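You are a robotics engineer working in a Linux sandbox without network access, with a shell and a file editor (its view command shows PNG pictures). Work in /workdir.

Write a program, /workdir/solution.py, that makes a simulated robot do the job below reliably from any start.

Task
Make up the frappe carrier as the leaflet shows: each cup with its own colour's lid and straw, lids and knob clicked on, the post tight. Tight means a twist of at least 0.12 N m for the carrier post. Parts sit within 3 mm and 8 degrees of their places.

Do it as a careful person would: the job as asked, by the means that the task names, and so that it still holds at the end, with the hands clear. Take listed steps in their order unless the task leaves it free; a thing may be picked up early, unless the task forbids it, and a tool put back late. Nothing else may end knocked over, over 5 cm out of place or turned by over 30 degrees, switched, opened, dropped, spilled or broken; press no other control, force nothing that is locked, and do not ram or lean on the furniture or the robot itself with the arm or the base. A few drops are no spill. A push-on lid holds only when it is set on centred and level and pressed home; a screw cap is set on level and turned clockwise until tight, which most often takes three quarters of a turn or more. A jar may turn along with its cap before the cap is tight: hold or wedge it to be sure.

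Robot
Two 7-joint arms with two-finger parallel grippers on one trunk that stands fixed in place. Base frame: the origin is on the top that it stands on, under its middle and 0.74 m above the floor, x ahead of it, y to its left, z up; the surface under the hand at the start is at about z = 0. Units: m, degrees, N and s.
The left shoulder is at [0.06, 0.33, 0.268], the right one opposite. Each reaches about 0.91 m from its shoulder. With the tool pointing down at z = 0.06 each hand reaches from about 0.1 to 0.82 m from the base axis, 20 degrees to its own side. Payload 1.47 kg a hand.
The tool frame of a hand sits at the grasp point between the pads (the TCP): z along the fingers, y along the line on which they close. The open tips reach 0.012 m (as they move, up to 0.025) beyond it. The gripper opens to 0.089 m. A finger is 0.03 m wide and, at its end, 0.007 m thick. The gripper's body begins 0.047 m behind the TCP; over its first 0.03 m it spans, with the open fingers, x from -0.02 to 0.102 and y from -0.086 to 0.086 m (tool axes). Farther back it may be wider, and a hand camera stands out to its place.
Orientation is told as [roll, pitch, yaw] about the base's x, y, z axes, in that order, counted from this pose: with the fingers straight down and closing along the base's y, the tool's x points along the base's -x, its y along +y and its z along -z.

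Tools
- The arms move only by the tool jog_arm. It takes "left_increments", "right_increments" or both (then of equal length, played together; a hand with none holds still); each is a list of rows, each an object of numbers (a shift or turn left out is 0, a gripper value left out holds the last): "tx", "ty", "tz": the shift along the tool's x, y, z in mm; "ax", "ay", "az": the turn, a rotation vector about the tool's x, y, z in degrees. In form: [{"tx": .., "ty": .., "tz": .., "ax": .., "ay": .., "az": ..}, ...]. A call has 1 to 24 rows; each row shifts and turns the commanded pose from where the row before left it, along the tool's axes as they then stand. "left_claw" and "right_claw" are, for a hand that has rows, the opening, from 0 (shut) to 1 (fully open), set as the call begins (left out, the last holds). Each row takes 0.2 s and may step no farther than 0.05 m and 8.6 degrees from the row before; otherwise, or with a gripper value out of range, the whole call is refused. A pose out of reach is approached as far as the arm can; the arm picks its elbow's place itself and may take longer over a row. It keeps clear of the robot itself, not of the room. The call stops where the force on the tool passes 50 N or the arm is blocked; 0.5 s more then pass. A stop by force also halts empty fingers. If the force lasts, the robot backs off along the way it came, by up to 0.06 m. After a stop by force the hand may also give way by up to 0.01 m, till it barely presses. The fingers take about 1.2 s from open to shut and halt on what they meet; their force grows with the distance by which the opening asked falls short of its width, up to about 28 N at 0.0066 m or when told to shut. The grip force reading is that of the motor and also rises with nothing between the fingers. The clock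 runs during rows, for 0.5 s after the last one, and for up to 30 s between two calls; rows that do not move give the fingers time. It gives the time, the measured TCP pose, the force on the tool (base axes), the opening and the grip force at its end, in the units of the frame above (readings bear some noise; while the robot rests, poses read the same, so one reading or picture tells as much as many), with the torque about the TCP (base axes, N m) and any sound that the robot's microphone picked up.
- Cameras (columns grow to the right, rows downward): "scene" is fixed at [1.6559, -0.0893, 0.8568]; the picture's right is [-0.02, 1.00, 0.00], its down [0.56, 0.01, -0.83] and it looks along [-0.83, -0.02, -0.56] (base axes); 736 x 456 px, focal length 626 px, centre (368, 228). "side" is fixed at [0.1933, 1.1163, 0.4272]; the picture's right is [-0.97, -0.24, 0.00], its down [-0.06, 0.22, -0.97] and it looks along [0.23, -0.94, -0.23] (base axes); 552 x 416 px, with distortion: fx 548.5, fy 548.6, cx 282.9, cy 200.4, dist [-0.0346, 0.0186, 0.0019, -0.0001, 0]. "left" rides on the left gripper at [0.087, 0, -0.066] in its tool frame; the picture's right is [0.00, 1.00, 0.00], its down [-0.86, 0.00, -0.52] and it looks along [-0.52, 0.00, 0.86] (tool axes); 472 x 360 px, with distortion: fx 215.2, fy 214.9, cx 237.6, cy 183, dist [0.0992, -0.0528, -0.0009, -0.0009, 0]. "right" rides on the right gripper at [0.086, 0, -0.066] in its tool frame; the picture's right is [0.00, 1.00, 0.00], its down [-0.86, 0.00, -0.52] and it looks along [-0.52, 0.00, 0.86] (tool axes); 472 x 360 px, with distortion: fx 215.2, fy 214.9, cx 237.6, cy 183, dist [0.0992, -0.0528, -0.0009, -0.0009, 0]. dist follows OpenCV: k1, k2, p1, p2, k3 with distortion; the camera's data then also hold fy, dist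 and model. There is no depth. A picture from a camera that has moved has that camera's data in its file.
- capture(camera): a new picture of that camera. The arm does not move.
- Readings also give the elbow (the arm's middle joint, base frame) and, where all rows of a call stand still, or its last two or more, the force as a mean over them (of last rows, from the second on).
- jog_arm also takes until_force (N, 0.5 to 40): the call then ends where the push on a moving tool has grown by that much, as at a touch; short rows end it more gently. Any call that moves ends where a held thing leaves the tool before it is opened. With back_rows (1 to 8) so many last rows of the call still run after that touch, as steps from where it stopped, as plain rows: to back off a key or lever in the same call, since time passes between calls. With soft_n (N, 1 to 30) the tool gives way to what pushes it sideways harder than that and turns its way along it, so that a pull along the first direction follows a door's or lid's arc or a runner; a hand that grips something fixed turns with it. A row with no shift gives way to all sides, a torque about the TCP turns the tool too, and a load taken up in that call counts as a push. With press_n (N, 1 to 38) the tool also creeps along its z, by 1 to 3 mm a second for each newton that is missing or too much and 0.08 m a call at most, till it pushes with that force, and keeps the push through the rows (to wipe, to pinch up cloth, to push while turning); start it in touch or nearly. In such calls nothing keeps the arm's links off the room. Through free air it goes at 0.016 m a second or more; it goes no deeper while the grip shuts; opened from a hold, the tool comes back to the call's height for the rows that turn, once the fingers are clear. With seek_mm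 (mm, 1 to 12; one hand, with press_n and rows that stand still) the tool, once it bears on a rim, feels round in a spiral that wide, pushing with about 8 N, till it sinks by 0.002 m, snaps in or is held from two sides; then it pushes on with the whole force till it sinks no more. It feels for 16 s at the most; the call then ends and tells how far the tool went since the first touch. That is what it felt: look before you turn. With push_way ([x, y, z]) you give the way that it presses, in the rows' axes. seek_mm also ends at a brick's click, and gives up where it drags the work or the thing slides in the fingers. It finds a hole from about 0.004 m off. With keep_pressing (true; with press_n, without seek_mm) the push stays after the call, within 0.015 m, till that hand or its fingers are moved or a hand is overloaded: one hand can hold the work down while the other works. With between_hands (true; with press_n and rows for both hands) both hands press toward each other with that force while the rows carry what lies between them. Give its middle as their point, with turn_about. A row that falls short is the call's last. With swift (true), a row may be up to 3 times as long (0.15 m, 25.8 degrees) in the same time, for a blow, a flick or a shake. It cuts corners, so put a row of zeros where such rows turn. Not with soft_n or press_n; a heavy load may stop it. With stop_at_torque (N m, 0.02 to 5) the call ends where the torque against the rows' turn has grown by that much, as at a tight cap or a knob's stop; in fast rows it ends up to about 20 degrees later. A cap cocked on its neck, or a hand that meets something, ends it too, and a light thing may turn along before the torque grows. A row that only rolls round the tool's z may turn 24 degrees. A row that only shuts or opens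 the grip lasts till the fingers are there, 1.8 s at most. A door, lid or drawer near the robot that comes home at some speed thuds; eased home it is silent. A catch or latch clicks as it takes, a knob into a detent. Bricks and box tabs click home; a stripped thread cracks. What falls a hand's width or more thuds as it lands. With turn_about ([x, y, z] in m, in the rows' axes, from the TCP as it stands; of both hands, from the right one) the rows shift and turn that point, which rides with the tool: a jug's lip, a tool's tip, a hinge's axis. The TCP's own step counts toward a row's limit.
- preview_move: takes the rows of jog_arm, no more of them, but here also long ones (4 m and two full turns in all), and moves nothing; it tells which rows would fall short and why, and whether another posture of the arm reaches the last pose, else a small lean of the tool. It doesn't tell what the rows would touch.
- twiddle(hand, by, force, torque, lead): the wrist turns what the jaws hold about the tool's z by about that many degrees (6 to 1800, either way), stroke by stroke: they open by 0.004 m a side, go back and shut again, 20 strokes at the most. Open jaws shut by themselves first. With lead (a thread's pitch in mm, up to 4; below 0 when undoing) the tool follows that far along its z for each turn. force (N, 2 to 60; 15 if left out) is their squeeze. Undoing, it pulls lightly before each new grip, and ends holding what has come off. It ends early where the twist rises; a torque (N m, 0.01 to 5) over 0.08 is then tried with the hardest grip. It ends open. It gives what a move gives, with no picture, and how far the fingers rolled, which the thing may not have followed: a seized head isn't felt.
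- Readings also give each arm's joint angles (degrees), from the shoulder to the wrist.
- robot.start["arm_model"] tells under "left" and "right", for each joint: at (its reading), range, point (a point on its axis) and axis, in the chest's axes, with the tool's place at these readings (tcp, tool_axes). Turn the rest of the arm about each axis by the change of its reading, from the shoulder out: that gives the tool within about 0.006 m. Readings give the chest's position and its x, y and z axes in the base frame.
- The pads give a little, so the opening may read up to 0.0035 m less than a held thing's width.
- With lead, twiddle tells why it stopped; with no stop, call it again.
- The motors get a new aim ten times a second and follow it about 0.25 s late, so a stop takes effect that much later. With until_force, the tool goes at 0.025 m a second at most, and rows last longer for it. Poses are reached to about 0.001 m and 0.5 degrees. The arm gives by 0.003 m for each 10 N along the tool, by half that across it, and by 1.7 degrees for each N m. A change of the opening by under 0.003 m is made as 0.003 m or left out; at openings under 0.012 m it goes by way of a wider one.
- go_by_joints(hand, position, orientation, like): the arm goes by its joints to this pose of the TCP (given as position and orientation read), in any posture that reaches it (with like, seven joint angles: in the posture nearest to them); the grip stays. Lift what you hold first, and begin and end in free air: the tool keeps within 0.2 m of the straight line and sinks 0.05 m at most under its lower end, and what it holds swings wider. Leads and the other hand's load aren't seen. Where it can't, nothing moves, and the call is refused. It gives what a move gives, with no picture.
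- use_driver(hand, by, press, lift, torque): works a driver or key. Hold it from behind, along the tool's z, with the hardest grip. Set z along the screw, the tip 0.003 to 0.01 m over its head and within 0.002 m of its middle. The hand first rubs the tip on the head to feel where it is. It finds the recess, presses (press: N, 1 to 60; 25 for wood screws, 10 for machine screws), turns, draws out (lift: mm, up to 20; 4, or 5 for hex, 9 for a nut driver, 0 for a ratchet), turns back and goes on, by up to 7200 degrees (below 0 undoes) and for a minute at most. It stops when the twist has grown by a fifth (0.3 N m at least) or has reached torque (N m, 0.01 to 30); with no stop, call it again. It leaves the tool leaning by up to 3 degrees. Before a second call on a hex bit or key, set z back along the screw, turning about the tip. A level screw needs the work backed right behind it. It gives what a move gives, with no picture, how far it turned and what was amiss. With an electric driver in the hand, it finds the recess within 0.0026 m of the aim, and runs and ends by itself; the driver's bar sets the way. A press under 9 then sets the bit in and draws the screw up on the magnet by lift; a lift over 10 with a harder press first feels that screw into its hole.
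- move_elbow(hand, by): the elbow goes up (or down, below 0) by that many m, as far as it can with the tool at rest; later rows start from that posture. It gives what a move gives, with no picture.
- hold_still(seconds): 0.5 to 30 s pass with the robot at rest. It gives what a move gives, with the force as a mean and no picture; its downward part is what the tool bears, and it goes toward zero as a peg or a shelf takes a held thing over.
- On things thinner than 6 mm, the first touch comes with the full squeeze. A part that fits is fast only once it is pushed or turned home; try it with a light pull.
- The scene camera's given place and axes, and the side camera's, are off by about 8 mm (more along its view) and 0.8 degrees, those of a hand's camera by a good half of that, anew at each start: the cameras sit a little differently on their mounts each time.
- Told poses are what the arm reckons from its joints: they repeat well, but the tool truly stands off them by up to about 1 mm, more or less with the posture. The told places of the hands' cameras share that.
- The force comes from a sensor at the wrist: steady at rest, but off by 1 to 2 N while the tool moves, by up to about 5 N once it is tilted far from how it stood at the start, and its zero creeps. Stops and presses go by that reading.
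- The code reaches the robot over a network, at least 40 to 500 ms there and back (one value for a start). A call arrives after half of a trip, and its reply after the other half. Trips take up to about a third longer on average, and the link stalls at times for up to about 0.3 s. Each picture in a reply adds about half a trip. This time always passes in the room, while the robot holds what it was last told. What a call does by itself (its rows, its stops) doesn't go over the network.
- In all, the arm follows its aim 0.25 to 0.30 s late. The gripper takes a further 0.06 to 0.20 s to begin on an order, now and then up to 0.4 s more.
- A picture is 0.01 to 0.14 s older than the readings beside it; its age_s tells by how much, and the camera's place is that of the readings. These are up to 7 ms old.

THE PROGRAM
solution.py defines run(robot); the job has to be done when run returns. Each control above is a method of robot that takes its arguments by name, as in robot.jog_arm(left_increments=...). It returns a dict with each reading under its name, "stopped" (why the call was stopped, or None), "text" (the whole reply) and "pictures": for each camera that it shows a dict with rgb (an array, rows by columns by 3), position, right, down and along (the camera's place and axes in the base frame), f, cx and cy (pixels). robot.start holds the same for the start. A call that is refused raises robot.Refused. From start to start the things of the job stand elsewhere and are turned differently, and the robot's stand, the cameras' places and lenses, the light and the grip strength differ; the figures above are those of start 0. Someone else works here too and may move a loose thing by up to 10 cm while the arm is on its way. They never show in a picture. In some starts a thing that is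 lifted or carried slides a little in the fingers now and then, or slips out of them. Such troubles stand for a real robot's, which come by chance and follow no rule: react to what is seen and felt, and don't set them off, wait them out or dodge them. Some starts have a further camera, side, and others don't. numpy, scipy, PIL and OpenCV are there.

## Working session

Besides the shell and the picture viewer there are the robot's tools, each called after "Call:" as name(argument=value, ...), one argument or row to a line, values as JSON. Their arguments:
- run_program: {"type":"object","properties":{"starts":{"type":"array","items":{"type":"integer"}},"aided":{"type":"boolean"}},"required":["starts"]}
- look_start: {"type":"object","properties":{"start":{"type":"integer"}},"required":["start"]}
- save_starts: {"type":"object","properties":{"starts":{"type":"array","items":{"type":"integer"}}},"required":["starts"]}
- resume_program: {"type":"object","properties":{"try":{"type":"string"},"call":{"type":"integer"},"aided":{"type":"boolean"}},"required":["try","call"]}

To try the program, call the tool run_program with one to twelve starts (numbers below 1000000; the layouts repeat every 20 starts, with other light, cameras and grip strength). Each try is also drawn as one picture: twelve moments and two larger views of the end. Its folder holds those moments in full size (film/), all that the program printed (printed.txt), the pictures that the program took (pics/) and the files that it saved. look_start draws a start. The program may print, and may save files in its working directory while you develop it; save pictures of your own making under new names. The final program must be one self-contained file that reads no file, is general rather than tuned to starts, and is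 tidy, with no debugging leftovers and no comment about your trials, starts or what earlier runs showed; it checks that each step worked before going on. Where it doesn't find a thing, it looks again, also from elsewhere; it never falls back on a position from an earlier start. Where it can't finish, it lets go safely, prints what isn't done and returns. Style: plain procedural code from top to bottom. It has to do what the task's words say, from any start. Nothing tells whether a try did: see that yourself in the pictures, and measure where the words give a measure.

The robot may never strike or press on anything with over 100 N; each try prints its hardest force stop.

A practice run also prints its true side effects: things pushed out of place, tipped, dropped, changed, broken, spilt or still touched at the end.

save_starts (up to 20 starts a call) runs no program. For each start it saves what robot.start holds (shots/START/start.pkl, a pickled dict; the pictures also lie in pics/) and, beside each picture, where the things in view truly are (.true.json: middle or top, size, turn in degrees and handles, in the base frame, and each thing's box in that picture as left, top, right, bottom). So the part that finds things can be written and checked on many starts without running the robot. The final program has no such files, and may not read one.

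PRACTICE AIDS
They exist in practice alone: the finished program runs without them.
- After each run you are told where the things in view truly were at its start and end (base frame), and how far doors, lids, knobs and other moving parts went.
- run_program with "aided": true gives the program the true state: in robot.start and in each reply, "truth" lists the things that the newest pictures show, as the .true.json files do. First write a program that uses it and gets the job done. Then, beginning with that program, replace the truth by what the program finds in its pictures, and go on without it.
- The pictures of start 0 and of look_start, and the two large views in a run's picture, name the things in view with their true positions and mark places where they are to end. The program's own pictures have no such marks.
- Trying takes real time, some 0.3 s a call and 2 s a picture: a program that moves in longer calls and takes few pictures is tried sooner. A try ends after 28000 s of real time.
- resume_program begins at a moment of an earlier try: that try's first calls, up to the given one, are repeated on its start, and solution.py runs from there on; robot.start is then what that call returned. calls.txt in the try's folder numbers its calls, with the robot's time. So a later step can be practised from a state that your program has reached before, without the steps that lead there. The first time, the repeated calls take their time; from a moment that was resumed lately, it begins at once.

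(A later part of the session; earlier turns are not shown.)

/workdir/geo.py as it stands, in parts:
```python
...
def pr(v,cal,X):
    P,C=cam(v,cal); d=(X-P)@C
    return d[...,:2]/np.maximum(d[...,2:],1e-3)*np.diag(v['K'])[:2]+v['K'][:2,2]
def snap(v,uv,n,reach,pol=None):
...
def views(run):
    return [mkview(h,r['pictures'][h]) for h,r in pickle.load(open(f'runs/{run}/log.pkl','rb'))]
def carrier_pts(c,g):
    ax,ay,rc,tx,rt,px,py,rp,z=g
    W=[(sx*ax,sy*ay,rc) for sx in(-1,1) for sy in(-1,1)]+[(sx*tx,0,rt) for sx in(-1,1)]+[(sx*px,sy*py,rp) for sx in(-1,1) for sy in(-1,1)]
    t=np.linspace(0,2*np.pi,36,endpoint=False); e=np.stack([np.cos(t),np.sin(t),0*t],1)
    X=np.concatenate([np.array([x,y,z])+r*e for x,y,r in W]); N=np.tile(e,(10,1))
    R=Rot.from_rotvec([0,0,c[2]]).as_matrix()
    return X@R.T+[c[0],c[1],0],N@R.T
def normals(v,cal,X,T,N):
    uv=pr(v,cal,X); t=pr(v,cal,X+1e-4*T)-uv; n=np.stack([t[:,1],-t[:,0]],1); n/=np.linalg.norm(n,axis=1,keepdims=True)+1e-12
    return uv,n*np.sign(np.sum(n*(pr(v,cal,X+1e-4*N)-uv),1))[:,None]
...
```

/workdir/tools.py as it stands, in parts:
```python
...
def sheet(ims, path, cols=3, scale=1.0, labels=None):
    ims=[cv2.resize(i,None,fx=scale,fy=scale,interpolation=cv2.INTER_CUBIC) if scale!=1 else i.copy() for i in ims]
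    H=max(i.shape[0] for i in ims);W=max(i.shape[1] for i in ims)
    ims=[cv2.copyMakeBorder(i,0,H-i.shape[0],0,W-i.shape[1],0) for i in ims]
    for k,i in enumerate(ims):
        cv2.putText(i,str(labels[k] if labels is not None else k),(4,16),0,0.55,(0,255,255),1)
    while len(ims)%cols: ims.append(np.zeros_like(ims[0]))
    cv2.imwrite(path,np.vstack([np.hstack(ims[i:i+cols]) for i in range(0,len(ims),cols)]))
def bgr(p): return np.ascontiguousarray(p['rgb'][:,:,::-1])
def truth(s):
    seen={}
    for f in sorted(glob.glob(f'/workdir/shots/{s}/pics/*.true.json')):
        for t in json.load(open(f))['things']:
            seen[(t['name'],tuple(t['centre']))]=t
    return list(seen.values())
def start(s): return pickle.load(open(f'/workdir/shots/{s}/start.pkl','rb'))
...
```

```bash
cd /workdir && cat geo.py geo2.py solution.py; ls runs; ls runs/006_start1
```

```text
# dev: measure the kit by multi-view edge fits
from tools import *
from scipy.spatial.transform import Rotation as Rot
from scipy.optimize import least_squares
np.set_printoptions(precision=4,suppress=True,linewidth=200)
def mkview(name,p):
    K=np.array([[p['f'],0,p['cx']],[0,p.get('fy',p['f']),p['cy']],[0,0,1]])
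    h,w=p['rgb'].shape[:2]
    mx,my=cv2.initUndistortRectifyMap(K,np.array(p.get('dist',np.zeros(5)),float),None,K,(w,h),cv2.CV_32FC1)
    img=cv2.remap(p['rgb'].astype(np.float32),mx,my,cv2.INTER_CUBIC,borderMode=cv2.BORDER_REPLICATE)
    ok=(mx>2)&(my>2)&(mx<w-3)&(my<h-3)
    dark=cv2.dilate(cv2.morphologyEx((img.max(2)<45).astype(np.uint8),cv2.MORPH_OPEN,np.ones((9,9))),np.ones((9,9)))>0
    dark[:225]=False
    return dict(name=name,raw=img,img=cv2.GaussianBlur(img,(0,0),0.7),ok=ok&~dark,K=K,P0=p['position'],C0=np.stack([p['right'],p['down'],p['along']],1))
def cam(v,cal): return v['P0']+v['C0']@cal[:3], v['C0']@Rot.from_rotvec(cal[3:]).as_matrix()
def pr(v,cal,X):
    P,C=cam(v,cal); d=(X-P)@C
    return d[...,:2]/np.maximum(d[...,2:],1e-3)*np.diag(v['K'])[:2]+v['K'][:2,2]
def snap(v,uv,n,reach,pol=None):
    s=np.arange(-reach-1,reach+1.01,0.5)
    q=(uv[:,None]+s[None,:,None]*n[:,None]).astype(np.float32)
    I=cv2.remap(v['img'],q[...,0],q[...,1],cv2.INTER_LINEAR)
    g=I[:,2:]-I[:,:-2]; s=s[1:-1]
    m=np.linalg.norm(g,axis=2) if pol is None else np.maximum(0,g@np.array(pol,float))
    pk=(m[:,1:-1]>=m[:,2:])&(m[:,1:-1]>=m[:,:-2])
    k=np.argmax(pk*m[:,1:-1]*np.exp(-0.5*(s[1:-1]/reach*1.3)**2),1)+1; i=np.arange(len(uv))
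    a,b,c=m[i,k-1],m[i,k],m[i,k+1]
    off=s[k]+0.25*(a-c)/np.minimum(a-2*b+c,-1e-6)
    h,w=v['ok'].shape; u=np.round(uv).astype(int)
    ok=(u[:,0]>=0)&(u[:,0]<w)&(u[:,1]>=0)&(u[:,1]<h); ok[ok]=v['ok'][u[ok,1],u[ok,0]]
    return off,ok*pk[i,k-1]*np.clip(b/12,0,1)*(b>3)
def draw(v,uv,w,sc=2):
    o=cv2.resize(np.clip(v['raw'][:,:,::-1],0,255).astype(np.uint8),None,fx=sc,fy=sc,interpolation=cv2.INTER_CUBIC)
    for (x,y),k in zip(uv,w):
        if abs(x)<2000 and abs(y)<2000: cv2.circle(o,(int((x+0.5)*sc-0.5+0.5),int((y+0.5)*sc-0.5+0.5)),1 if sc>2 else 0,(0,255,0) if k>0 else (255,0,255),-1)
    return o
def views(run):
    return [mkview(h,r['pictures'][h]) for h,r in pickle.load(open(f'runs/{run}/log.pkl','rb'))]
def carrier_pts(c,g):
    ax,ay,rc,tx,rt,px,py,rp,z=g
    W=[(sx*ax,sy*ay,rc) for sx in(-1,1) for sy in(-1,1)]+[(sx*tx,0,rt) for sx in(-1,1)]+[(sx*px,sy*py,rp) for sx in(-1,1) for sy in(-1,1)]
    t=np.linspace(0,2*np.pi,36,endpoint=False); e=np.stack([np.cos(t),np.sin(t),0*t],1)
    X=np.concatenate([np.array([x,y,z])+r*e for x,y,r in W]); N=np.tile(e,(10,1))
    R=Rot.from_rotvec([0,0,c[2]]).as_matrix()
    return X@R.T+[c[0],c[1],0],N@R.T
def normals(v,cal,X,T,N):
    uv=pr(v,cal,X); t=pr(v,cal,X+1e-4*T)-uv; n=np.stack([t[:,1],-t[:,0]],1); n/=np.linalg.norm(n,axis=1,keepdims=True)+1e-12
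    return uv,n*np.sign(np.sum(n*(pr(v,cal,X+1e-4*N)-uv),1))[:,None]
if __name__=='__main__':
  out={}
  for run in ('004_start0','004_start20','004_start40'):
    V=views(run); use=[0,1,2,3,4,5,20]
    th=np.r_[np.zeros(6),0.5057,-0.0955,np.radians(135),0.046,0.044,0.025,0.112,0.020,0.112,0.056,0.016,0.03]
    for it,reach in enumerate((12,10,8,6,4,3,2,2,1.5)):
        obs=[]
        for i in use:
            X,N=carrier_pts(th[6:9],th[9:]); uv,n=normals(V[i],th[:6],X,np.cross([0,0,1],N),N)
            off,w=snap(V[i],uv,n,reach,(0.8,0.5,0)); obs.append((V[i],uv+off[:,None]*n,n,w))
        nf=9 if it<4 else len(th)
        def res(x):
            t=np.r_[x,th[nf:]]; X,N=carrier_pts(t[6:9],t[9:])
            return np.concatenate([w*np.sum((pr(v,t[:6],X)-q)*n,1) for v,q,n,w in obs]+[t[:3]/0.005,t[3:6]/0.01])
        r=least_squares(res,th[:nf],loss='cauchy',f_scale=reach/5,x_scale=1e-3); th[:nf]=r.x
    print(run,th[:3]*1000,np.degrees(th[3:6]),th[6:8],np.degrees(th[8]),th[9:]*1000,np.median(np.abs(r.fun[r.fun!=0])))
    out[run]=th
  pickle.dump(out,open('tmp/cal.pkl','wb'))
  X,N=carrier_pts(th[6:9],th[9:])
  sheet([draw(v,pr(v,th[:6],X),w) for v,q,n,w in obs[1:4:2]],'tmp/a.png',2)
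from geo import *
def contour(prof,b,a,P,n=36,m=6):
    prof=np.array(prof,float); d=P-b; H=d@a; u=d-H*a; D=np.linalg.norm(u); u/=D; w=np.cross(a,u)
    seg=np.diff(prof,axis=0); nr=np.stack([seg[:,1],-seg[:,0]],1); nr/=np.linalg.norm(nr,axis=1,keepdims=True)
    t=(np.arange(n)+0.5)*2*np.pi/n; out=[]
    face=lambda k,c: nr[k,0]*(D*c-prof[k,0])+nr[k,1]*(H-prof[k,1])>0
    for k in range(1,len(prof)-1):
        out.append((np.full(n,prof[k,0]),np.full(n,prof[k,1]),t,np.zeros((n,2)),np.tile(nr[k-1]+nr[k],(n,1)),(face(k-1,np.cos(t))|face(k,np.cos(t)))*np.where(face(k-1,np.cos(t))^face(k,np.cos(t)),1,0.5)))
    for k in range(len(seg)):
        if seg[k,1]>0.003:
            c=(prof[k,0]-nr[k,1]*(H-prof[k,1])/nr[k,0])/D; f=np.tile((np.arange(m)+0.5)/m,2)
            out.append((prof[k,0]+f*seg[k,0],prof[k,1]+f*seg[k,1],np.repeat([1,-1],m)*np.arccos(np.clip(c,-1,1)),np.tile(seg[k],(2*m,1)),np.tile(nr[k],(2*m,1)),np.full(2*m,1.0*(abs(c)<1))))
    r,z,t,tg,nn,vis=[np.concatenate(x) for x in zip(*out)]
    e=np.cos(t)[:,None]*u+np.sin(t)[:,None]*w
    X=b+r[:,None]*e+z[:,None]*a
    T=np.where(tg[:,1:]>0,(tg[:,:1]*e+tg[:,1:]*a)*50,np.cross(a,e))
    for rj,zj in np.concatenate([prof,(prof[1:]+prof[:-1])/2]):
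        s=(zj-z)/(H-z); q=np.hypot(r*np.cos(t)*(1-s)+s*D,r*np.sin(t)*(1-s))
        vis=vis*~((s>1e-4)&(s<1)&(q<rj-2e-4))
    return X,T,nn[:,:1]*e+nn[:,1:]*a,vis
CAL=pickle.load(open('tmp/cal.pkl','rb'))
def fitshape(name,fn,g0,items,reaches=(6,4,3,2,2,1.5)):
    V={r:views(r) for r in {i[0] for i in items}}
    th=np.r_[np.ravel([i[2] for i in items]),g0]; n=2*len(items); up=np.array([0,0,1.0])
    for it,reach in enumerate(reaches):
        obs=[]
        for k,(run,idx,_) in enumerate(items):
            cal=CAL[run][:6]
            for i in idx:
                v=V[run][i]; X,T,N,vis=contour(fn(th[n:]),np.r_[th[2*k:2*k+2],0.008],up,cam(v,cal)[0])
                uv,nn=normals(v,cal,X,T,N); off,w=snap(v,uv,nn,reach); obs.append((k,v,cal,uv+off[:,None]*nn,nn,w*vis))
        nf=n if it<2 else len(th)
        def res(x):
            t=np.r_[x,th[nf:]]
            return np.concatenate([w*np.sum((pr(v,cal,contour(fn(t[n:]),np.r_[t[2*k:2*k+2],0.008],up,cam(v,cal)[0])[0])-q)*nn,1) for k,v,cal,q,nn,w in obs]+[(t[n:]-g0)/0.005])
        r=least_squares(res,th[:nf],loss='cauchy',f_scale=reach/4,x_scale=1e-3,max_nfev=10); th[:nf]=r.x
    print(name,th[:n],th[n:]*1000,np.median(np.abs(r.fun[r.fun!=0])))
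    ims=[]
    for k,v,cal,q,nn,w in obs[:4]:
        X,_,_,vis=contour(fn(th[n:]),np.r_[th[2*k:2*k+2],0.008],up,cam(v,cal)[0]); uv=pr(v,cal,X)[vis>0]
        c=(uv.max(0)+uv.min(0))/2; h=(uv.max(0)-uv.min(0)).max()/2+6; sc=110/h
        M=np.array([[sc,0,110-sc*c[0]],[0,sc,110-sc*c[1]]]); o=cv2.warpAffine(np.clip(v['raw'][:,:,::-1],0,255).astype(np.uint8),M,(220,220),flags=cv2.INTER_CUBIC)
        for x,y in uv@M[:,:2].T+M[:,2]: cv2.circle(o,(round(x),round(y)),1,(0,255,0),-1)
        ims.append(o)
    return ims+[np.zeros((220,220,3),np.uint8)]*(4-len(ims))
if __name__=='__main__':
    R=['004_start0','004_start20','004_start40']; ims=[]
    ims+=fitshape('cup',lambda g:[(0,0),(g[0],0),(g[1],g[2]),(0,g[2])],np.array([0.0225,0.0275,0.1]),[(r,i,p) for r in R for i,p in (([12,14,13],(0.616,-0.285)),([12,13,14],(0.628,-0.404)),([0,1,5,14,20],(0.454,-0.252)))])
    ims+=fitshape('pot',lambda g:[(0,0),(g[0],0),(g[1],g[2]-0.001),(g[3],g[2]-0.001),(g[3],g[2]),(0,g[2])],np.array([0.013,0.016,0.028,0.0175]),[(r,[6,7,3,0],(0.536,0.037)) for r in R])
    lid=lambda g:[(0,0),(g[0],0),(g[0],g[1]),(g[2],g[1]),(g[2],g[3]),(g[4],g[3]),(g[4],g[3]-0.002)]
    ims+=fitshape('lid',lid,np.array([0.029,0.008,0.011,0.022,0.005]),[(r,i,p) for r in R for i,p in (([9,8,20],(0.705,-0.098)),([11,9,10,8],(0.793,-0.19)))],(12,8,5,3,2,2,1.5))
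    ims+=fitshape('tin',lambda g:[(0,0),(g[0],0),(g[0],g[1]),(g[2],g[1]),(g[2],g[3]),(0,g[3])],np.array([0.018,0.06,0.0195,0.068]),[(r,i,p) for r in R for i,p in (([0,5,20],(0.368,0.032)),([0],(0.392,0.143)))])
    ims+=fitshape('knob',lambda g:[(0,0),(g[0],0),(g[0],g[1]),(g[2],g[2+3]),(g[2],g[3]),(g[4],0.033),(0,0.033)],np.array([0.011,0.014,0.018,0.028,0.013,0.018]),[(r,[1,0,5],(0.267,0.012)) for r in R])
    ims+=fitshape('post',lambda g:[(0,0),(g[0],0),(g[0],g[1]),(g[2],g[1]),(g[2],g[3]),(0,g[3])],np.array([0.01,0.15,0.004,0.162]),[(r,[20,0,1,5],(0.301,-0.039)) for r in R])
    sheet(ims,'tmp/a.png',8)
import time, pickle, os, sys
import numpy as np, cv2
from scipy.spatial.transform import Rotation as Rot
R0 = np.diag([-1.0, 1.0, -1.0])
S = {}
def rpy(r, p, y):
    return Rot.from_euler('xyz', [r, p, y], degrees=True).as_matrix() @ R0
def pose(h):
    r = S['last']
    return np.array(r[h + '_position'], float), rpy(*r[h + '_orientation'])
def rows_to(p0, Ra, p1, Rb, step=0.045, turn=8.0):
    rv = Rot.from_matrix(Ra.T @ Rb).as_rotvec(degrees=True)
    n = max(1, int(np.ceil(max(np.linalg.norm(p1 - p0) / step, np.linalg.norm(rv) / turn))))
    out = []
    for i in range(n):
        Ri = Ra @ Rot.from_rotvec(rv * i / n, degrees=True).as_matrix()
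        t = Ri.T @ (p1 - p0) / n * 1000
        out.append(dict(zip(['tx', 'ty', 'tz', 'ax', 'ay', 'az'], map(float, list(t) + list(rv / n)))))
    return out
def move(h, p, R, claw=None, step=0.045, **kw):
    p0, Ra = pose(h)
    rows = rows_to(p0, Ra, np.array(p, float), R, step)
    while rows:
        a = {h + '_increments': rows[:24]}
        if claw is not None: a[h + '_claw'] = claw
        t = time.time()
        r = S['robot'].jog_arm(**a, **kw)
        S['last'] = r
        rows = rows[24:]

    return r
def snap(h):
    t = time.time()
    r = S['robot'].capture(camera=h)
    S.setdefault('log', []).append((h, r))

    return r

def chain(h, q):
    m = S['robot'].start['arm_model'][h]
    q = np.atleast_2d(q); n = len(q)
    R = np.tile(np.eye(3), (n, 1, 1)); t = np.tile(np.array(S['robot'].start['chest position'], float), (n, 1))
    pts, axs = [], []
    for i in range(7):
        a = np.array(m['axis'][i], float); a /= np.linalg.norm(a); c = np.array(m['point'][i])
        pts.append(R @ c + t); axs.append(R @ a)
        Ri = Rot.from_rotvec(np.radians(q[:, i:i + 1] - m['at'][i]) * a).as_matrix()
        t = t + np.einsum('nij,nj->ni', R, c - Ri @ c); R = R @ Ri
    return R @ np.array(m['tcp']) + t, R @ np.array(m['tool_axes']).T, np.stack(pts, 1), np.stack(axs, 1)
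def ik(h, p, R, q3=0.0):
    p = np.atleast_2d(p); R = np.reshape(R, (-1, 3, 3)); n = len(p)
    m = S['robot'].start['arm_model'][h]
    lo, hi = np.array(m['range']).T
    head = np.degrees(np.arctan2(p[:, 1] - m['point'][0][1], p[:, 0] - m['point'][0][0]))
    q = np.tile([0, 0, q3, 90, 0, 90, 0.0], (n, 1)); q[:, 0] = head * m['axis'][0][2]
    p1, R1, _, ax = chain(h, q)
    x = np.einsum('nji,nj->ni', R1, R[:, :, 0])
    q[:, 6] = np.degrees(np.arctan2(x[:, 1], x[:, 0])) * np.sign(np.sum(ax[:, 6] * R1[:, :, 2], 1))
    free = [0, 1, 3, 4, 5, 6]
    for it in range(40):
        p1, R1, pts, ax = chain(h, q)
        e = np.hstack([p - p1, 0.3 * Rot.from_matrix(R @ R1.transpose(0, 2, 1)).as_rotvec()])
        J = np.concatenate([np.cross(ax, p1[:, None] - pts), 0.3 * ax], 2)[:, free]
        d = np.linalg.solve(J @ J.transpose(0, 2, 1) + 1e-4 * np.eye(6), J @ e[:, :, None])[:, :, 0]
        q[:, free] += np.degrees(d * np.minimum(1, 0.4 / np.maximum(np.abs(d).max(1, keepdims=True), 1e-9)))
        q[:, 6] = (q[:, 6] + 180) % 360 - 180
        q[:, :6] = np.clip(q[:, :6], lo[:6], hi[:6])
    return q, np.linalg.norm(e, axis=1)
def euler(R): return [float(v) for v in Rot.from_matrix(R @ R0).as_euler('xyz', degrees=True)]
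def goj(h, p, R, q3=0.0):
    q, e = ik(h, p, R, q3)
    t = time.time()
    try:
        r = S['robot'].go_by_joints(hand=h, position=[float(v) for v in p], orientation=euler(R), like=[float(v) for v in q[0]])
    except S['robot'].Refused as ex:
        print('refused', h, p, euler(R), np.round(q[0]), e, ex); return None
    S['last'] = r
    if r['stopped']: print(r['stopped'])
    return r
def aim(a, t):
    ax = np.array([np.sin(np.radians(a)), -np.cos(np.radians(a)), 0])
    return Rot.from_rotvec(ax * t, degrees=True).as_matrix() @ rpy(0, 0, a + 180)
def run(robot):
    S['robot'] = robot; S['last'] = robot.start
    for h in ('left', 'right'):
        p, R = pose(h); move(h, [p[0], p[1], 0.40], R)
    goj('left', [0.2, 0.58, 0.38], aim(45, 0))
    for p, a, t in (([0.47, -0.1, 0.40], 30, 31), ([0.50, -0.36, 0.38], -60, 10), ([0.70, -0.33, 0.27], 0, 31), ([0.66, -0.20, 0.24], 70, 5), ([0.52, -0.16, 0.24], -70, 0),
                    ([0.50, -0.08, 0.2], 20, 15), ([0.46, -0.04, 0.22], 135, 0), ([0.48, 0.12, 0.26], 45, 20), ([0.30, 0.16, 0.27], 100, 20), ([0.28, 0.0, 0.27], 10, 25)):
        goj('right', p, aim(a, t)); snap('right')
    snap('scene')
    pickle.dump(S['log'], open('log.pkl', 'wb'))
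002_start13
003_start0
004_start0
004_start20
004_start40
005_start0
006_start1
006_start12
006_start13
006_start15
006_start18
006_start19
006_start2
006_start4
006_start5
006_start6
006_start7
006_start8
calls.txt
film
film.png
log.pkl
pics
printed.txt
solution.py
```

View /workdir/start0/pics/000_scene.png

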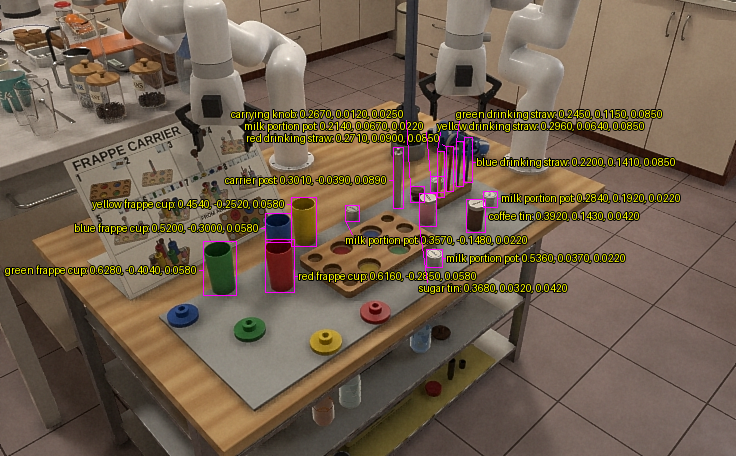

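```bash
cd /workdir && cat > tmp/v1.py <<'E'
import sys; sys.path.insert(0,'/workdir')
from tools import *
for s in (1,13):
    L=pickle.load(open(f'runs/006_start{s}/log.pkl','rb'))
    ims=[bgr(r['pictures'][h]) for h,r in L]
    ims[-1]=cv2.resize(ims[-1],None,fx=472/ims[-1].shape[1],fy=472/ims[-1].shape[1],interpolation=cv2.INTER_AREA)
    sheet(ims,f'tmp/s{s}.png',4)
E
python3 tmp/v1.py
```

```text
(no output)
```

View /workdir/tmp/s1.png

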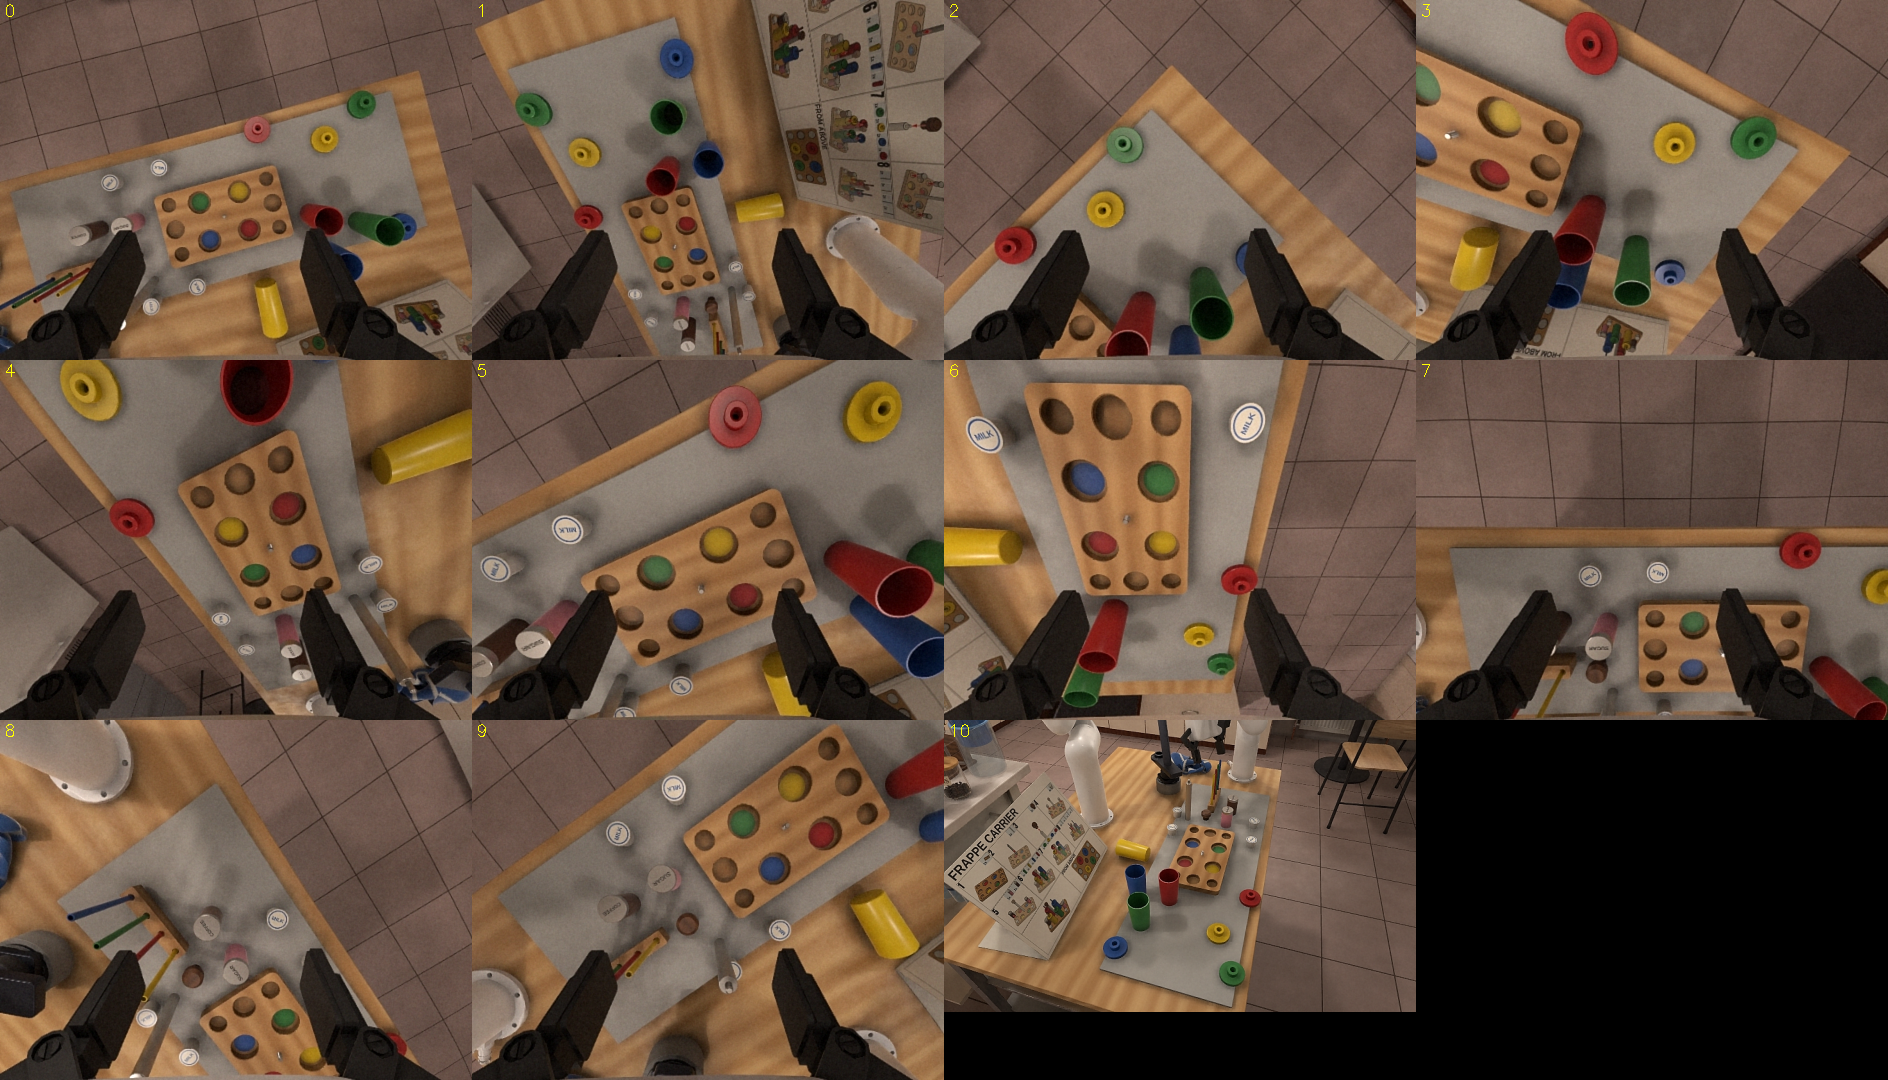

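View /workdir/tmp/s13.png

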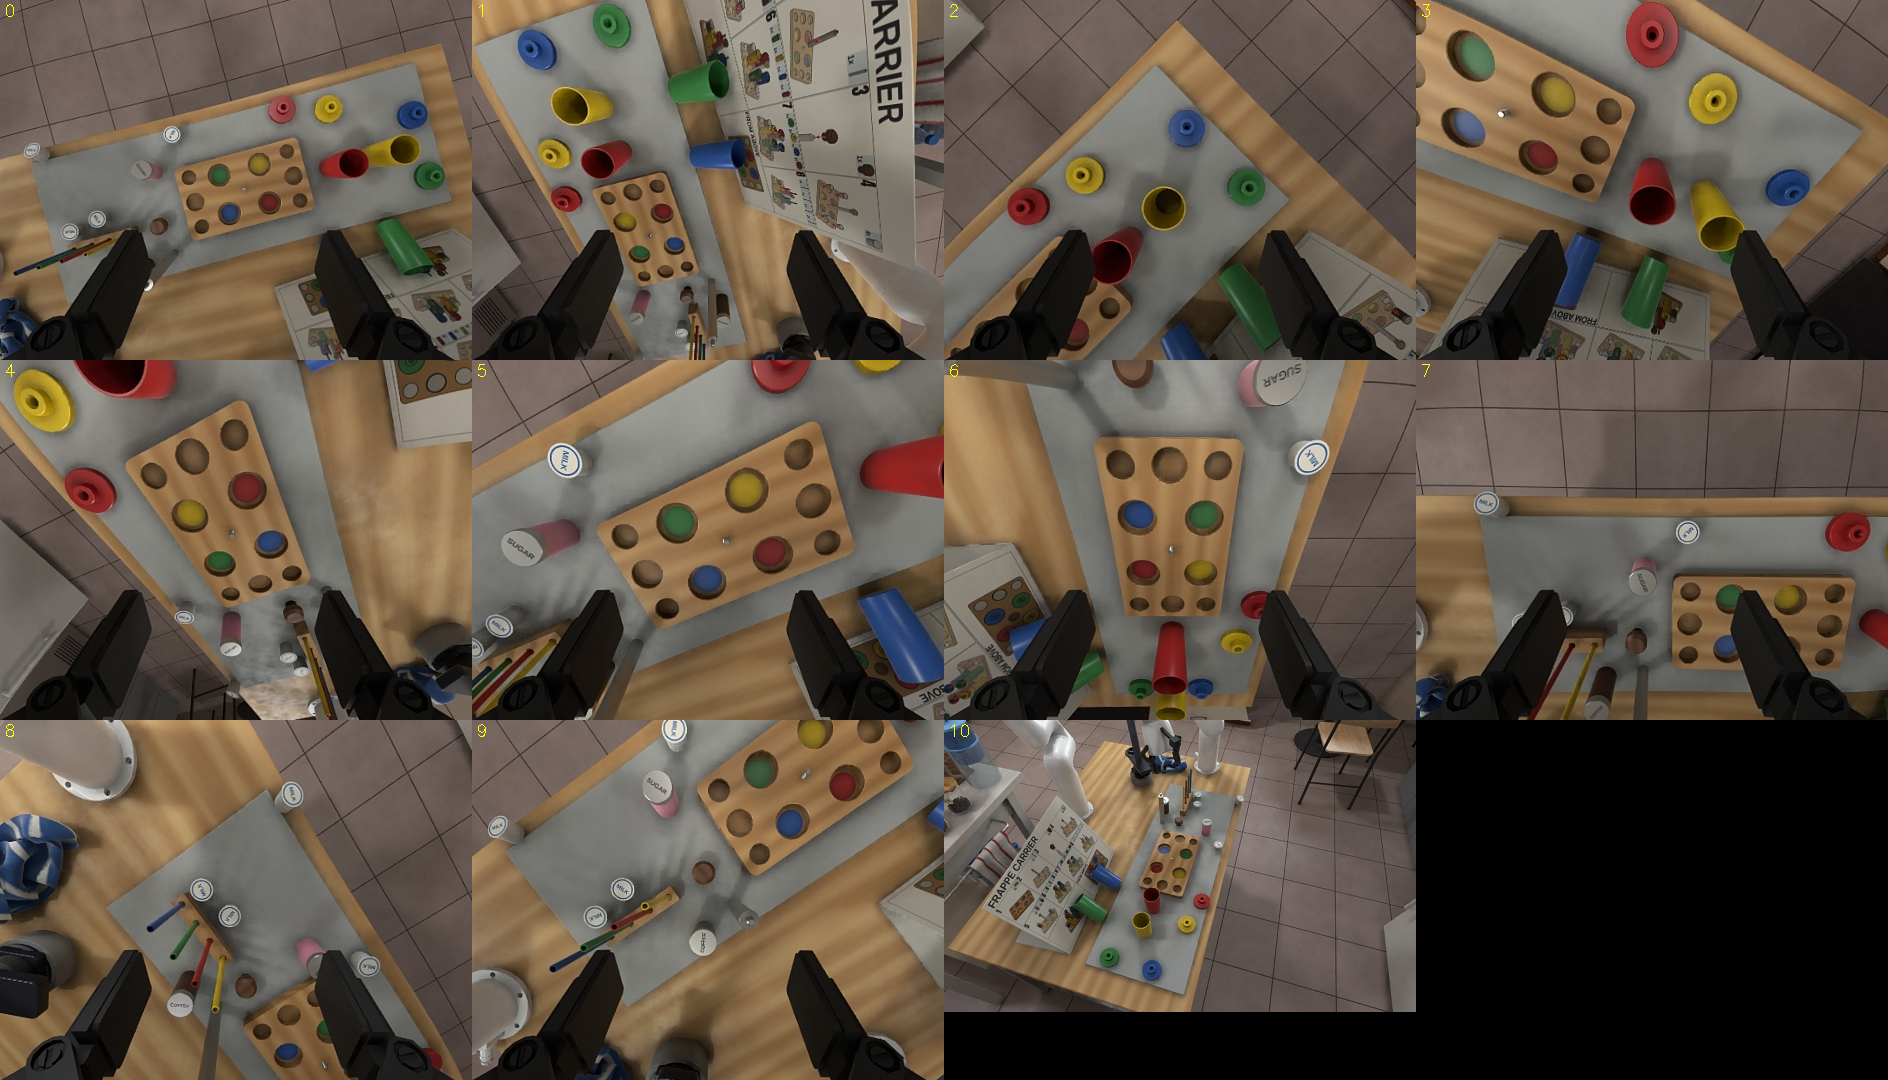

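```bash
cd /workdir && cat > tmp/v2.py <<'E'
import sys; sys.path.insert(0,'/workdir')
from tools import *
for s in range(20):
    T=truth(s)
    if s==1: print(T[0], len(T))
    o=[]
    for t in T:
        tilt=t.get('tilt',t.get('tilt_deg',0))
        if tilt>3: o.append((t['name'].replace(' frappe','').replace(' portion',''),t['centre'],tilt,t.get('yaw')))
    print(s,len(T),o)
E
python3 tmp/v2.py; python3 -c "
import pickle
s=pickle.load(open('/workdir/shots/1/start.pkl','rb'))
print(s['arm_model']['right']); print(s['arm_model']['left'])"
```

```text
0 16 []
{'name': 'red frappe cup', 'centre': [0.535, -0.272, 0.058], 'size': [0.055, 0.055, 0.1], 'yaw': 3.0, 'tilt': 0, 'foot_top_z': [0.008, 0.108], 'box': [222, 181, 250, 234]} 16
1 16 [('yellow cup', [0.315, -0.288, 0.026], 88, 130.0)]
2 16 [('red cup', [0.508, -0.397, 0.025], 89, -40.0), ('blue cup', [0.435, -0.318, 0.025], 88, 131.0)]
3 16 []
4 16 [('blue cup', [0.465, -0.406, 0.033], 78, -61.0)]
5 16 [('milk pot', [0.08, 0.141, 0.015], 83, 42.0)]
6 16 [('milk pot', [0.409, 0.26, 0.018], 23, 163.0)]
7 16 [('milk pot', [0.248, -0.09, 0.015], 83, -44.0)]
8 16 [('yellow cup', [0.38, -0.34, 0.026], 88, 141.0)]
9 16 []
10 16 [('yellow cup', [0.341, -0.317, 0.026], 88, 136.0), ('green cup', [0.491, -0.457, 0.026], 88, 137.0)]
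11 16 []
12 16 [('green cup', [0.554, -0.458, 0.026], 88, -38.0)]
13 16 [('blue cup', [0.474, -0.348, 0.047], 55, -68.0), ('green cup', [0.566, -0.436, 0.05], 49, 126.0), ('milk pot', [0.35, 0.321, 0.018], 21, -63.0)]
14 16 []
15 16 [('blue cup', [0.471, -0.344, 0.025], 88, 137.0), ('milk pot', [0.508, 0.16, 0.018], 23, 61.0), ('milk pot', [0.359, 0.31, 0.018], 22, 14.0)]
16 16 []
17 16 [('milk pot', [0.433, 0.165, 0.018], 23, 12.0)]
18 16 [('blue cup', [0.438, -0.374, 0.038], 72, 150.0)]
19 16 [('blue cup', [0.446, -0.39, 0.052], 42, 84.0)]
{'at': [79.61, -48.41, -47.76, 132.0, -33.71, 85.92, -133.82], 'range': [[-175.0, 175.0], [-116.0, 118.0], [-175.0, 175.0], [-3.0, 181.0], [-175.0, 175.0], [-95.0, 178.0], [-175.0, 175.0]], 'point': [[0.06, -0.33, 0.0], [0.06, -0.33, 0.0], [0.0205, -0.5455, 0.1945], [0.0629, -0.5295, 0.2209], [0.3338, -0.3097, 0.2611], [0.3338, -0.3097, 0.2611], [0.3865, -0.2548, 0.1641]], 'axis': [[0.0, 0.0, 1.0], [-0.9836, 0.1803, 0.0], [-0.1349, -0.7356, 0.6639], [-0.5726, 0.6046, 0.5536], [0.6912, 0.7192, -0.0706], [-0.721, 0.6929, 0.0], [0.0004, 0.0004, -1.0]], 'slides': [False, False, False, False, False, False, False], 'tcp': [0.3866, -0.2548, 0.0143], 'tool_axes': [[-1.0, 0.0007, -0.0004], [0.0007, 1.0, 0.0004], [0.0004, 0.0004, -1.0]]}
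{'at': [36.38, -8.79, 3.98, 108.88, 0.58, 79.88, -139.78], 'range': [[-175.0, 175.0], [-116.0, 118.0], [-175.0, 175.0], [-3.0, 181.0], [-175.0, 175.0], [-95.0, 178.0], [-175.0, 175.0]], 'point': [[0.06, 0.33, 0.0], [0.06, 0.33, 0.0], [0.024, 0.3566, 0.2896], [0.0635, 0.3229, 0.2976], [0.3308, 0.0958, 0.3137], [0.3308, 0.0958, 0.3137], [0.3889, 0.0468, 0.2167]], 'axis': [[0.0, 0.0, -1.0], [0.5932, 0.8051, 0.0], [0.123, -0.0906, -0.9883], [0.6469, 0.7625, 0.0106], [-0.7519, 0.6355, 0.1756], [0.6456, 0.7637, 0.0006], [-0.0004, -0.0004, 1.0]], 'slides': [False, False, False, False, False, False, False], 'tcp': [0.389, 0.0469, 0.0669], 'tool_axes': [[-1.0, -0.0001, -0.0004], [-0.0001, 1.0, 0.0004], [0.0004, 0.0004, -1.0]]}
```

```bash
cd /workdir && cat > tmp/cal6.py <<'E'
import sys; sys.path.insert(0,'/workdir')
from geo import *
out=pickle.load(open('tmp/cal.pkl','rb'))
G=np.array([0.046,0.044,0.0253,0.112,0.020,0.112,0.056,0.0157,0.0275])
for s in (1,2,4,5,6,7,8,12,13,15,18,19):
    run=f'006_start{s}'; V=views(run); use=[0,3,4,5,6,7,9]
    # crude start: green + blue dots
    best=None
    xs,ys=np.meshgrid(np.arange(0.35,0.65,0.004),np.arange(-0.25,0.05,0.004)); sc=0
    R=Rot.from_rotvec([0,0,np.radians(135)]).as_matrix()
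    for i in use:
        I=V[i]['img']; 
        for (a,b),f in (((1,1),I[...,2]-I[...,0]),((1,-1),I[...,1]-I[...,0]),((-1,1),I[...,0]-2*I[...,1]),((-1,-1),I[...,1]-2.5*I[...,2])):
            f=cv2.GaussianBlur((f>5).astype(np.float32),(0,0),5)
            X=np.stack([xs,ys,0*xs+0.018],-1)+R@[a*0.046,b*0.044,0]; uv=pr(V[i],np.zeros(6),X).astype(np.float32)
            sc=sc+cv2.remap(f,uv[...,0],uv[...,1],1)
    k=np.argmax(sc); th=np.r_[np.zeros(6),xs.flat[k],ys.flat[k],np.radians(135),G]
    for it,reach in enumerate((10,8,6,4,3,2,2,1.5)):
        obs=[]
        for i in use:
            X,N=carrier_pts(th[6:9],th[9:]); uv,n=normals(V[i],th[:6],X,np.cross([0,0,1],N),N)
            off,w=snap(V[i],uv,n,reach,(0.8,0.5,0)); obs.append((V[i],uv+off[:,None]*n,n,w))
        nf=9
        def res(x):
            t=np.r_[x,th[nf:]]; X,N=carrier_pts(t[6:9],t[9:])
            return np.concatenate([w*np.sum((pr(v,t[:6],X)-q)*n,1) for v,q,n,w in obs]+[t[:3]/0.005,t[3:6]/0.01])
        r=least_squares(res,th[:nf],loss='cauchy',f_scale=reach/5,x_scale=1e-3); th[:nf]=r.x
    print(run,(th[:3]*1000).round(1),np.degrees(th[3:6]).round(2),th[6:8],np.degrees(th[8]).round(1),np.median(np.abs(r.fun[r.fun!=0])).round(2))
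    out[run]=th
pickle.dump(out,open('tmp/cal.pkl','wb'))
E
python3 tmp/cal6.py
cat > tmp/mos.py <<'E'
import sys; sys.path.insert(0,'/workdir')
from geo import *
CAL=pickle.load(open('tmp/cal.pkl','rb'))
ims=[]
for s in (1,2,4,5,6,7,8,12,13,15,18,19):
    run=f'006_start{s}'; V=views(run); th=CAL[run]
    R=Rot.from_rotvec([0,0,th[8]]).as_matrix()
    us,vs=np.meshgrid(np.arange(0.62,-0.62,-0.002),np.arange(-0.22,0.5,0.002))
    X=np.stack([us,vs,0*us+0.004],-1)@R.T+[th[6],th[7],0]
    st=[]
    for v in V[:10]:
        uv=pr(v,th[:6],X).astype(np.float32); ok=cv2.remap(v['ok'].astype(np.uint8),uv[...,0],uv[...,1],0)>0
        I=cv2.remap(v['raw'],uv[...,0],uv[...,1],1); I[~ok]=np.nan; st.append(I)
    m=np.nan_to_num(np.nanmedian(st,0)); ims.append(np.clip(m[...,::-1],0,255).astype(np.uint8))
sheet(ims,'tmp/a.png',3,labels=(1,2,4,5,6,7,8,12,13,15,18,19))
E
python3 tmp/mos.py 2>/dev/null
```

```text
006_start1 [  7.7  -1.6 -10.4] [0.13 0.67 0.18] [ 0.4354 -0.102 ] 135.0 0.17
006_start2 [-0.3 -3.  -7.1] [-0.13  0.22  0.04] [ 0.5056 -0.1023] 135.0 0.19
006_start4 [ 1.   1.4 -4.8] [-0.24  0.67 -0.1 ] [ 0.4712 -0.137 ] 135.1 0.17
006_start5 [ 1.3 -3.1 -8.1] [ 0.07  0.04 -0.52] [ 0.4697 -0.138 ] 135.0 0.16
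006_start6 [-2.8  4.6  2.1] [0.34 0.02 0.16] [ 0.5051 -0.1023] 135.1 0.23
006_start7 [ 2.4 -2.5  2.8] [-0.03  0.73 -0.14] [ 0.5063 -0.1023] 135.0 0.15
006_start8 [ 2.3 -2.7  2.5] [-0.13 -0.17  0.37] [ 0.4705 -0.1394] 135.0 0.16
006_start12 [-0.4 -3.6  1. ] [-0.2   0.01  0.26] [ 0.5047 -0.1028] 135.0 0.16
006_start13 [ 2.7  0.1 -3.8] [ 0.34  0.1  -0.27] [ 0.5044 -0.1022] 135.0 0.18
006_start15 [-3.3  7.7  8.3] [-0.07  0.31  0.07] [ 0.5059 -0.1021] 135.0 0.17
006_start18 [-1.4  3.   2.8] [0.12 0.08 0.39] [ 0.4346 -0.102 ] 135.0 0.18
006_start19 [4.4 0.9 1.2] [0.05 0.44 0.35] [ 0.4355 -0.1035] 134.9 0.18
```

View /workdir/tmp/a.png

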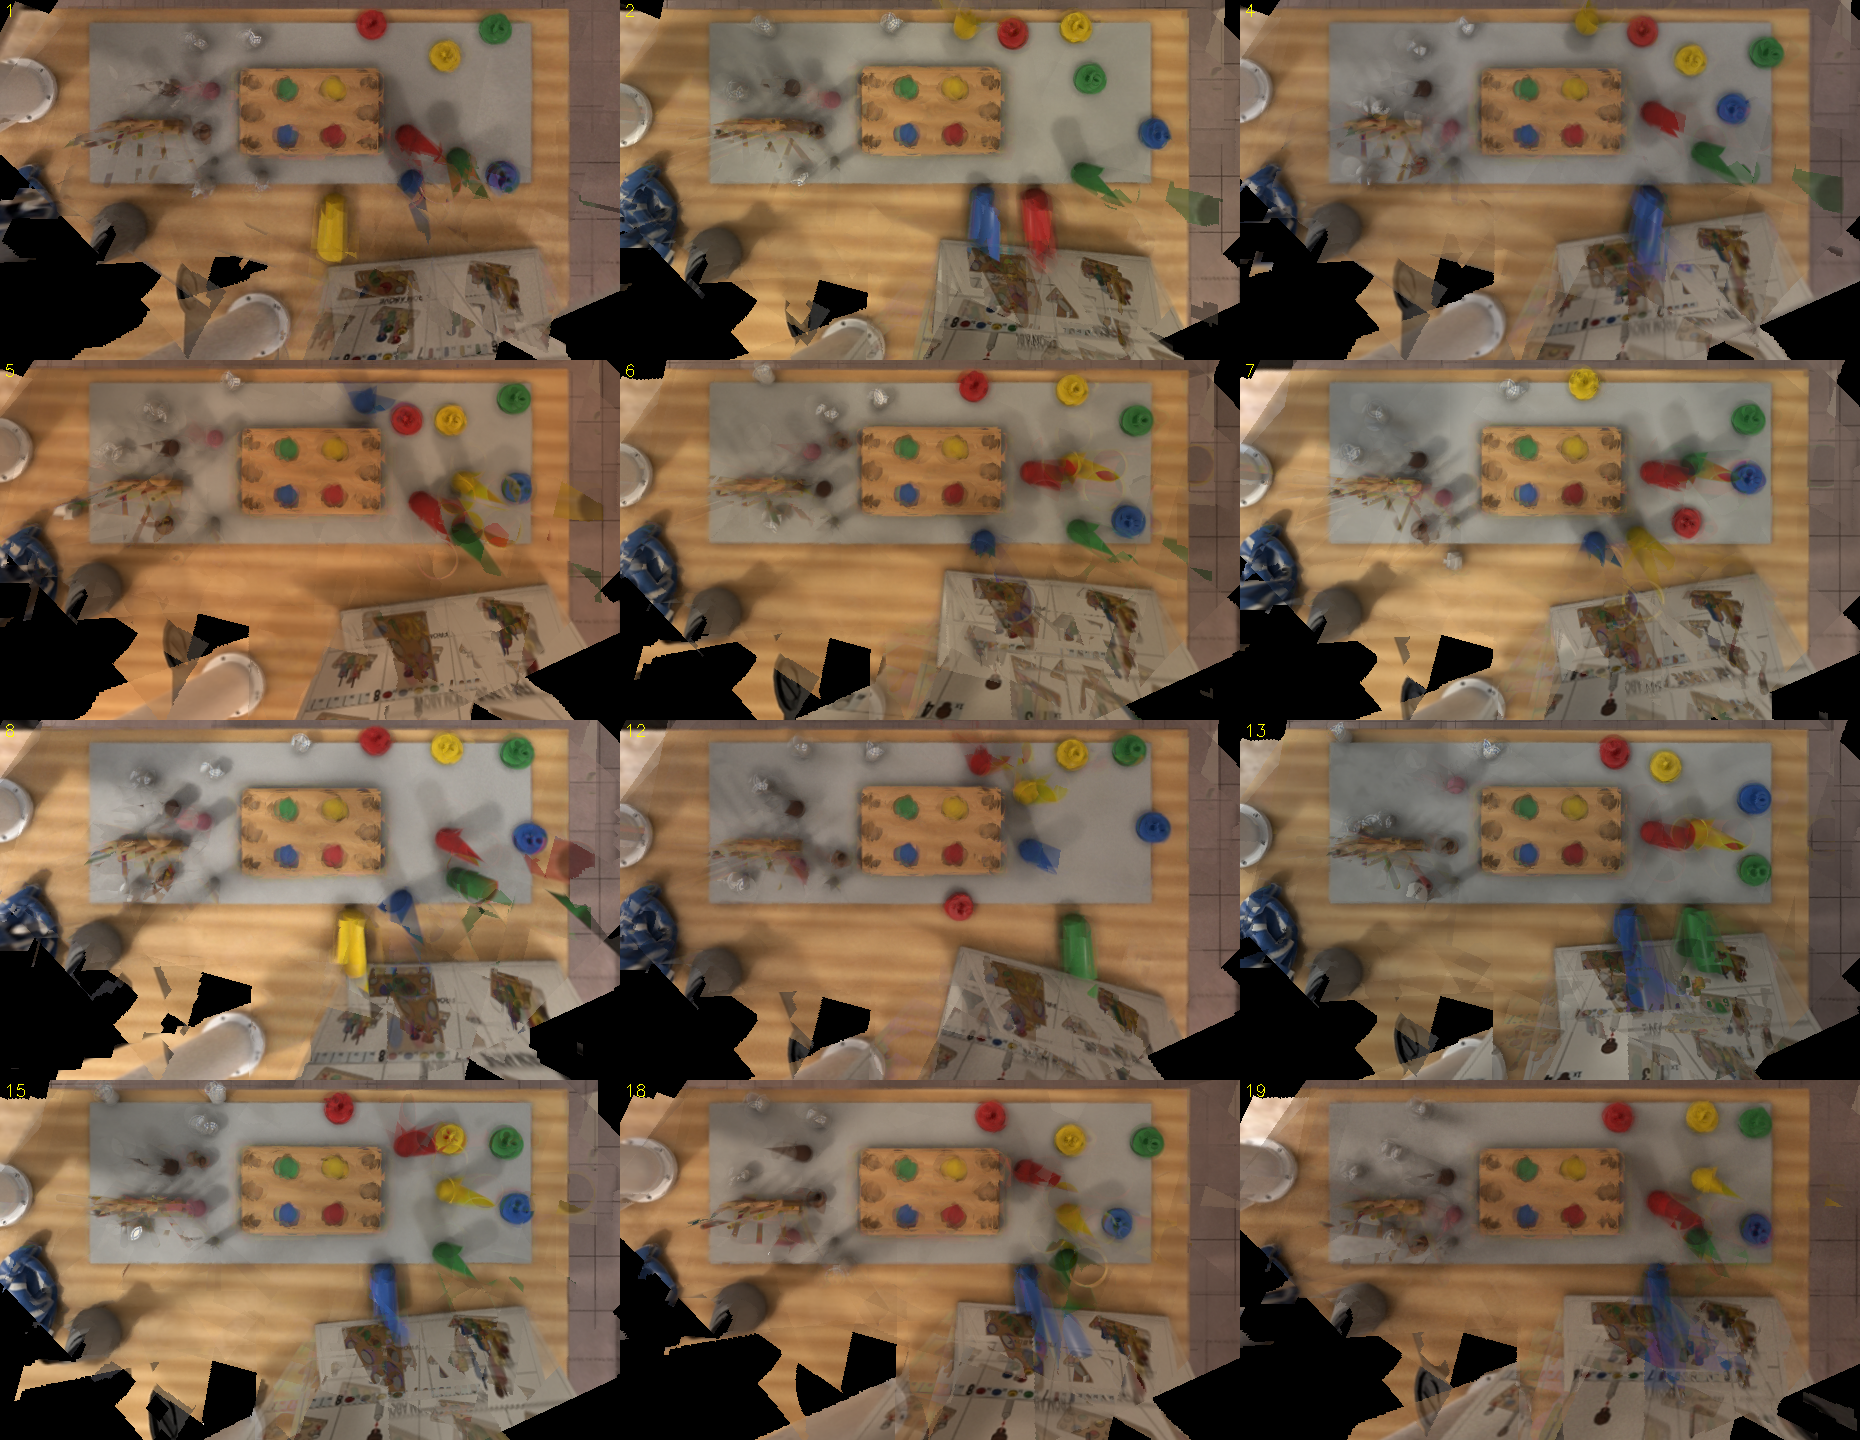

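```bash
cd /workdir && cat > tmp/v3.py <<'E'
import sys; sys.path.insert(0,'/workdir')
from geo import *
V=views('004_start0'); W=views('006_start13')
f=lambda v,s=2:cv2.resize(np.clip(v['raw'][...,::-1],0,255).astype(np.uint8),None,fx=s,fy=s,interpolation=cv2.INTER_CUBIC)
print(len(V),[v['name'] for v in V])
sheet([f(V[14]),f(W[1]),f(W[3]),f(W[10])[:720,:944]],'tmp/a.png',2)
E
python3 tmp/v3.py
```

```text
21 ['right', 'right', 'right', 'right', 'right', 'right', 'right', 'right', 'right', 'right', 'right', 'right', 'right', 'right', 'right', 'left', 'left', 'left', 'left', 'left', 'right']
```

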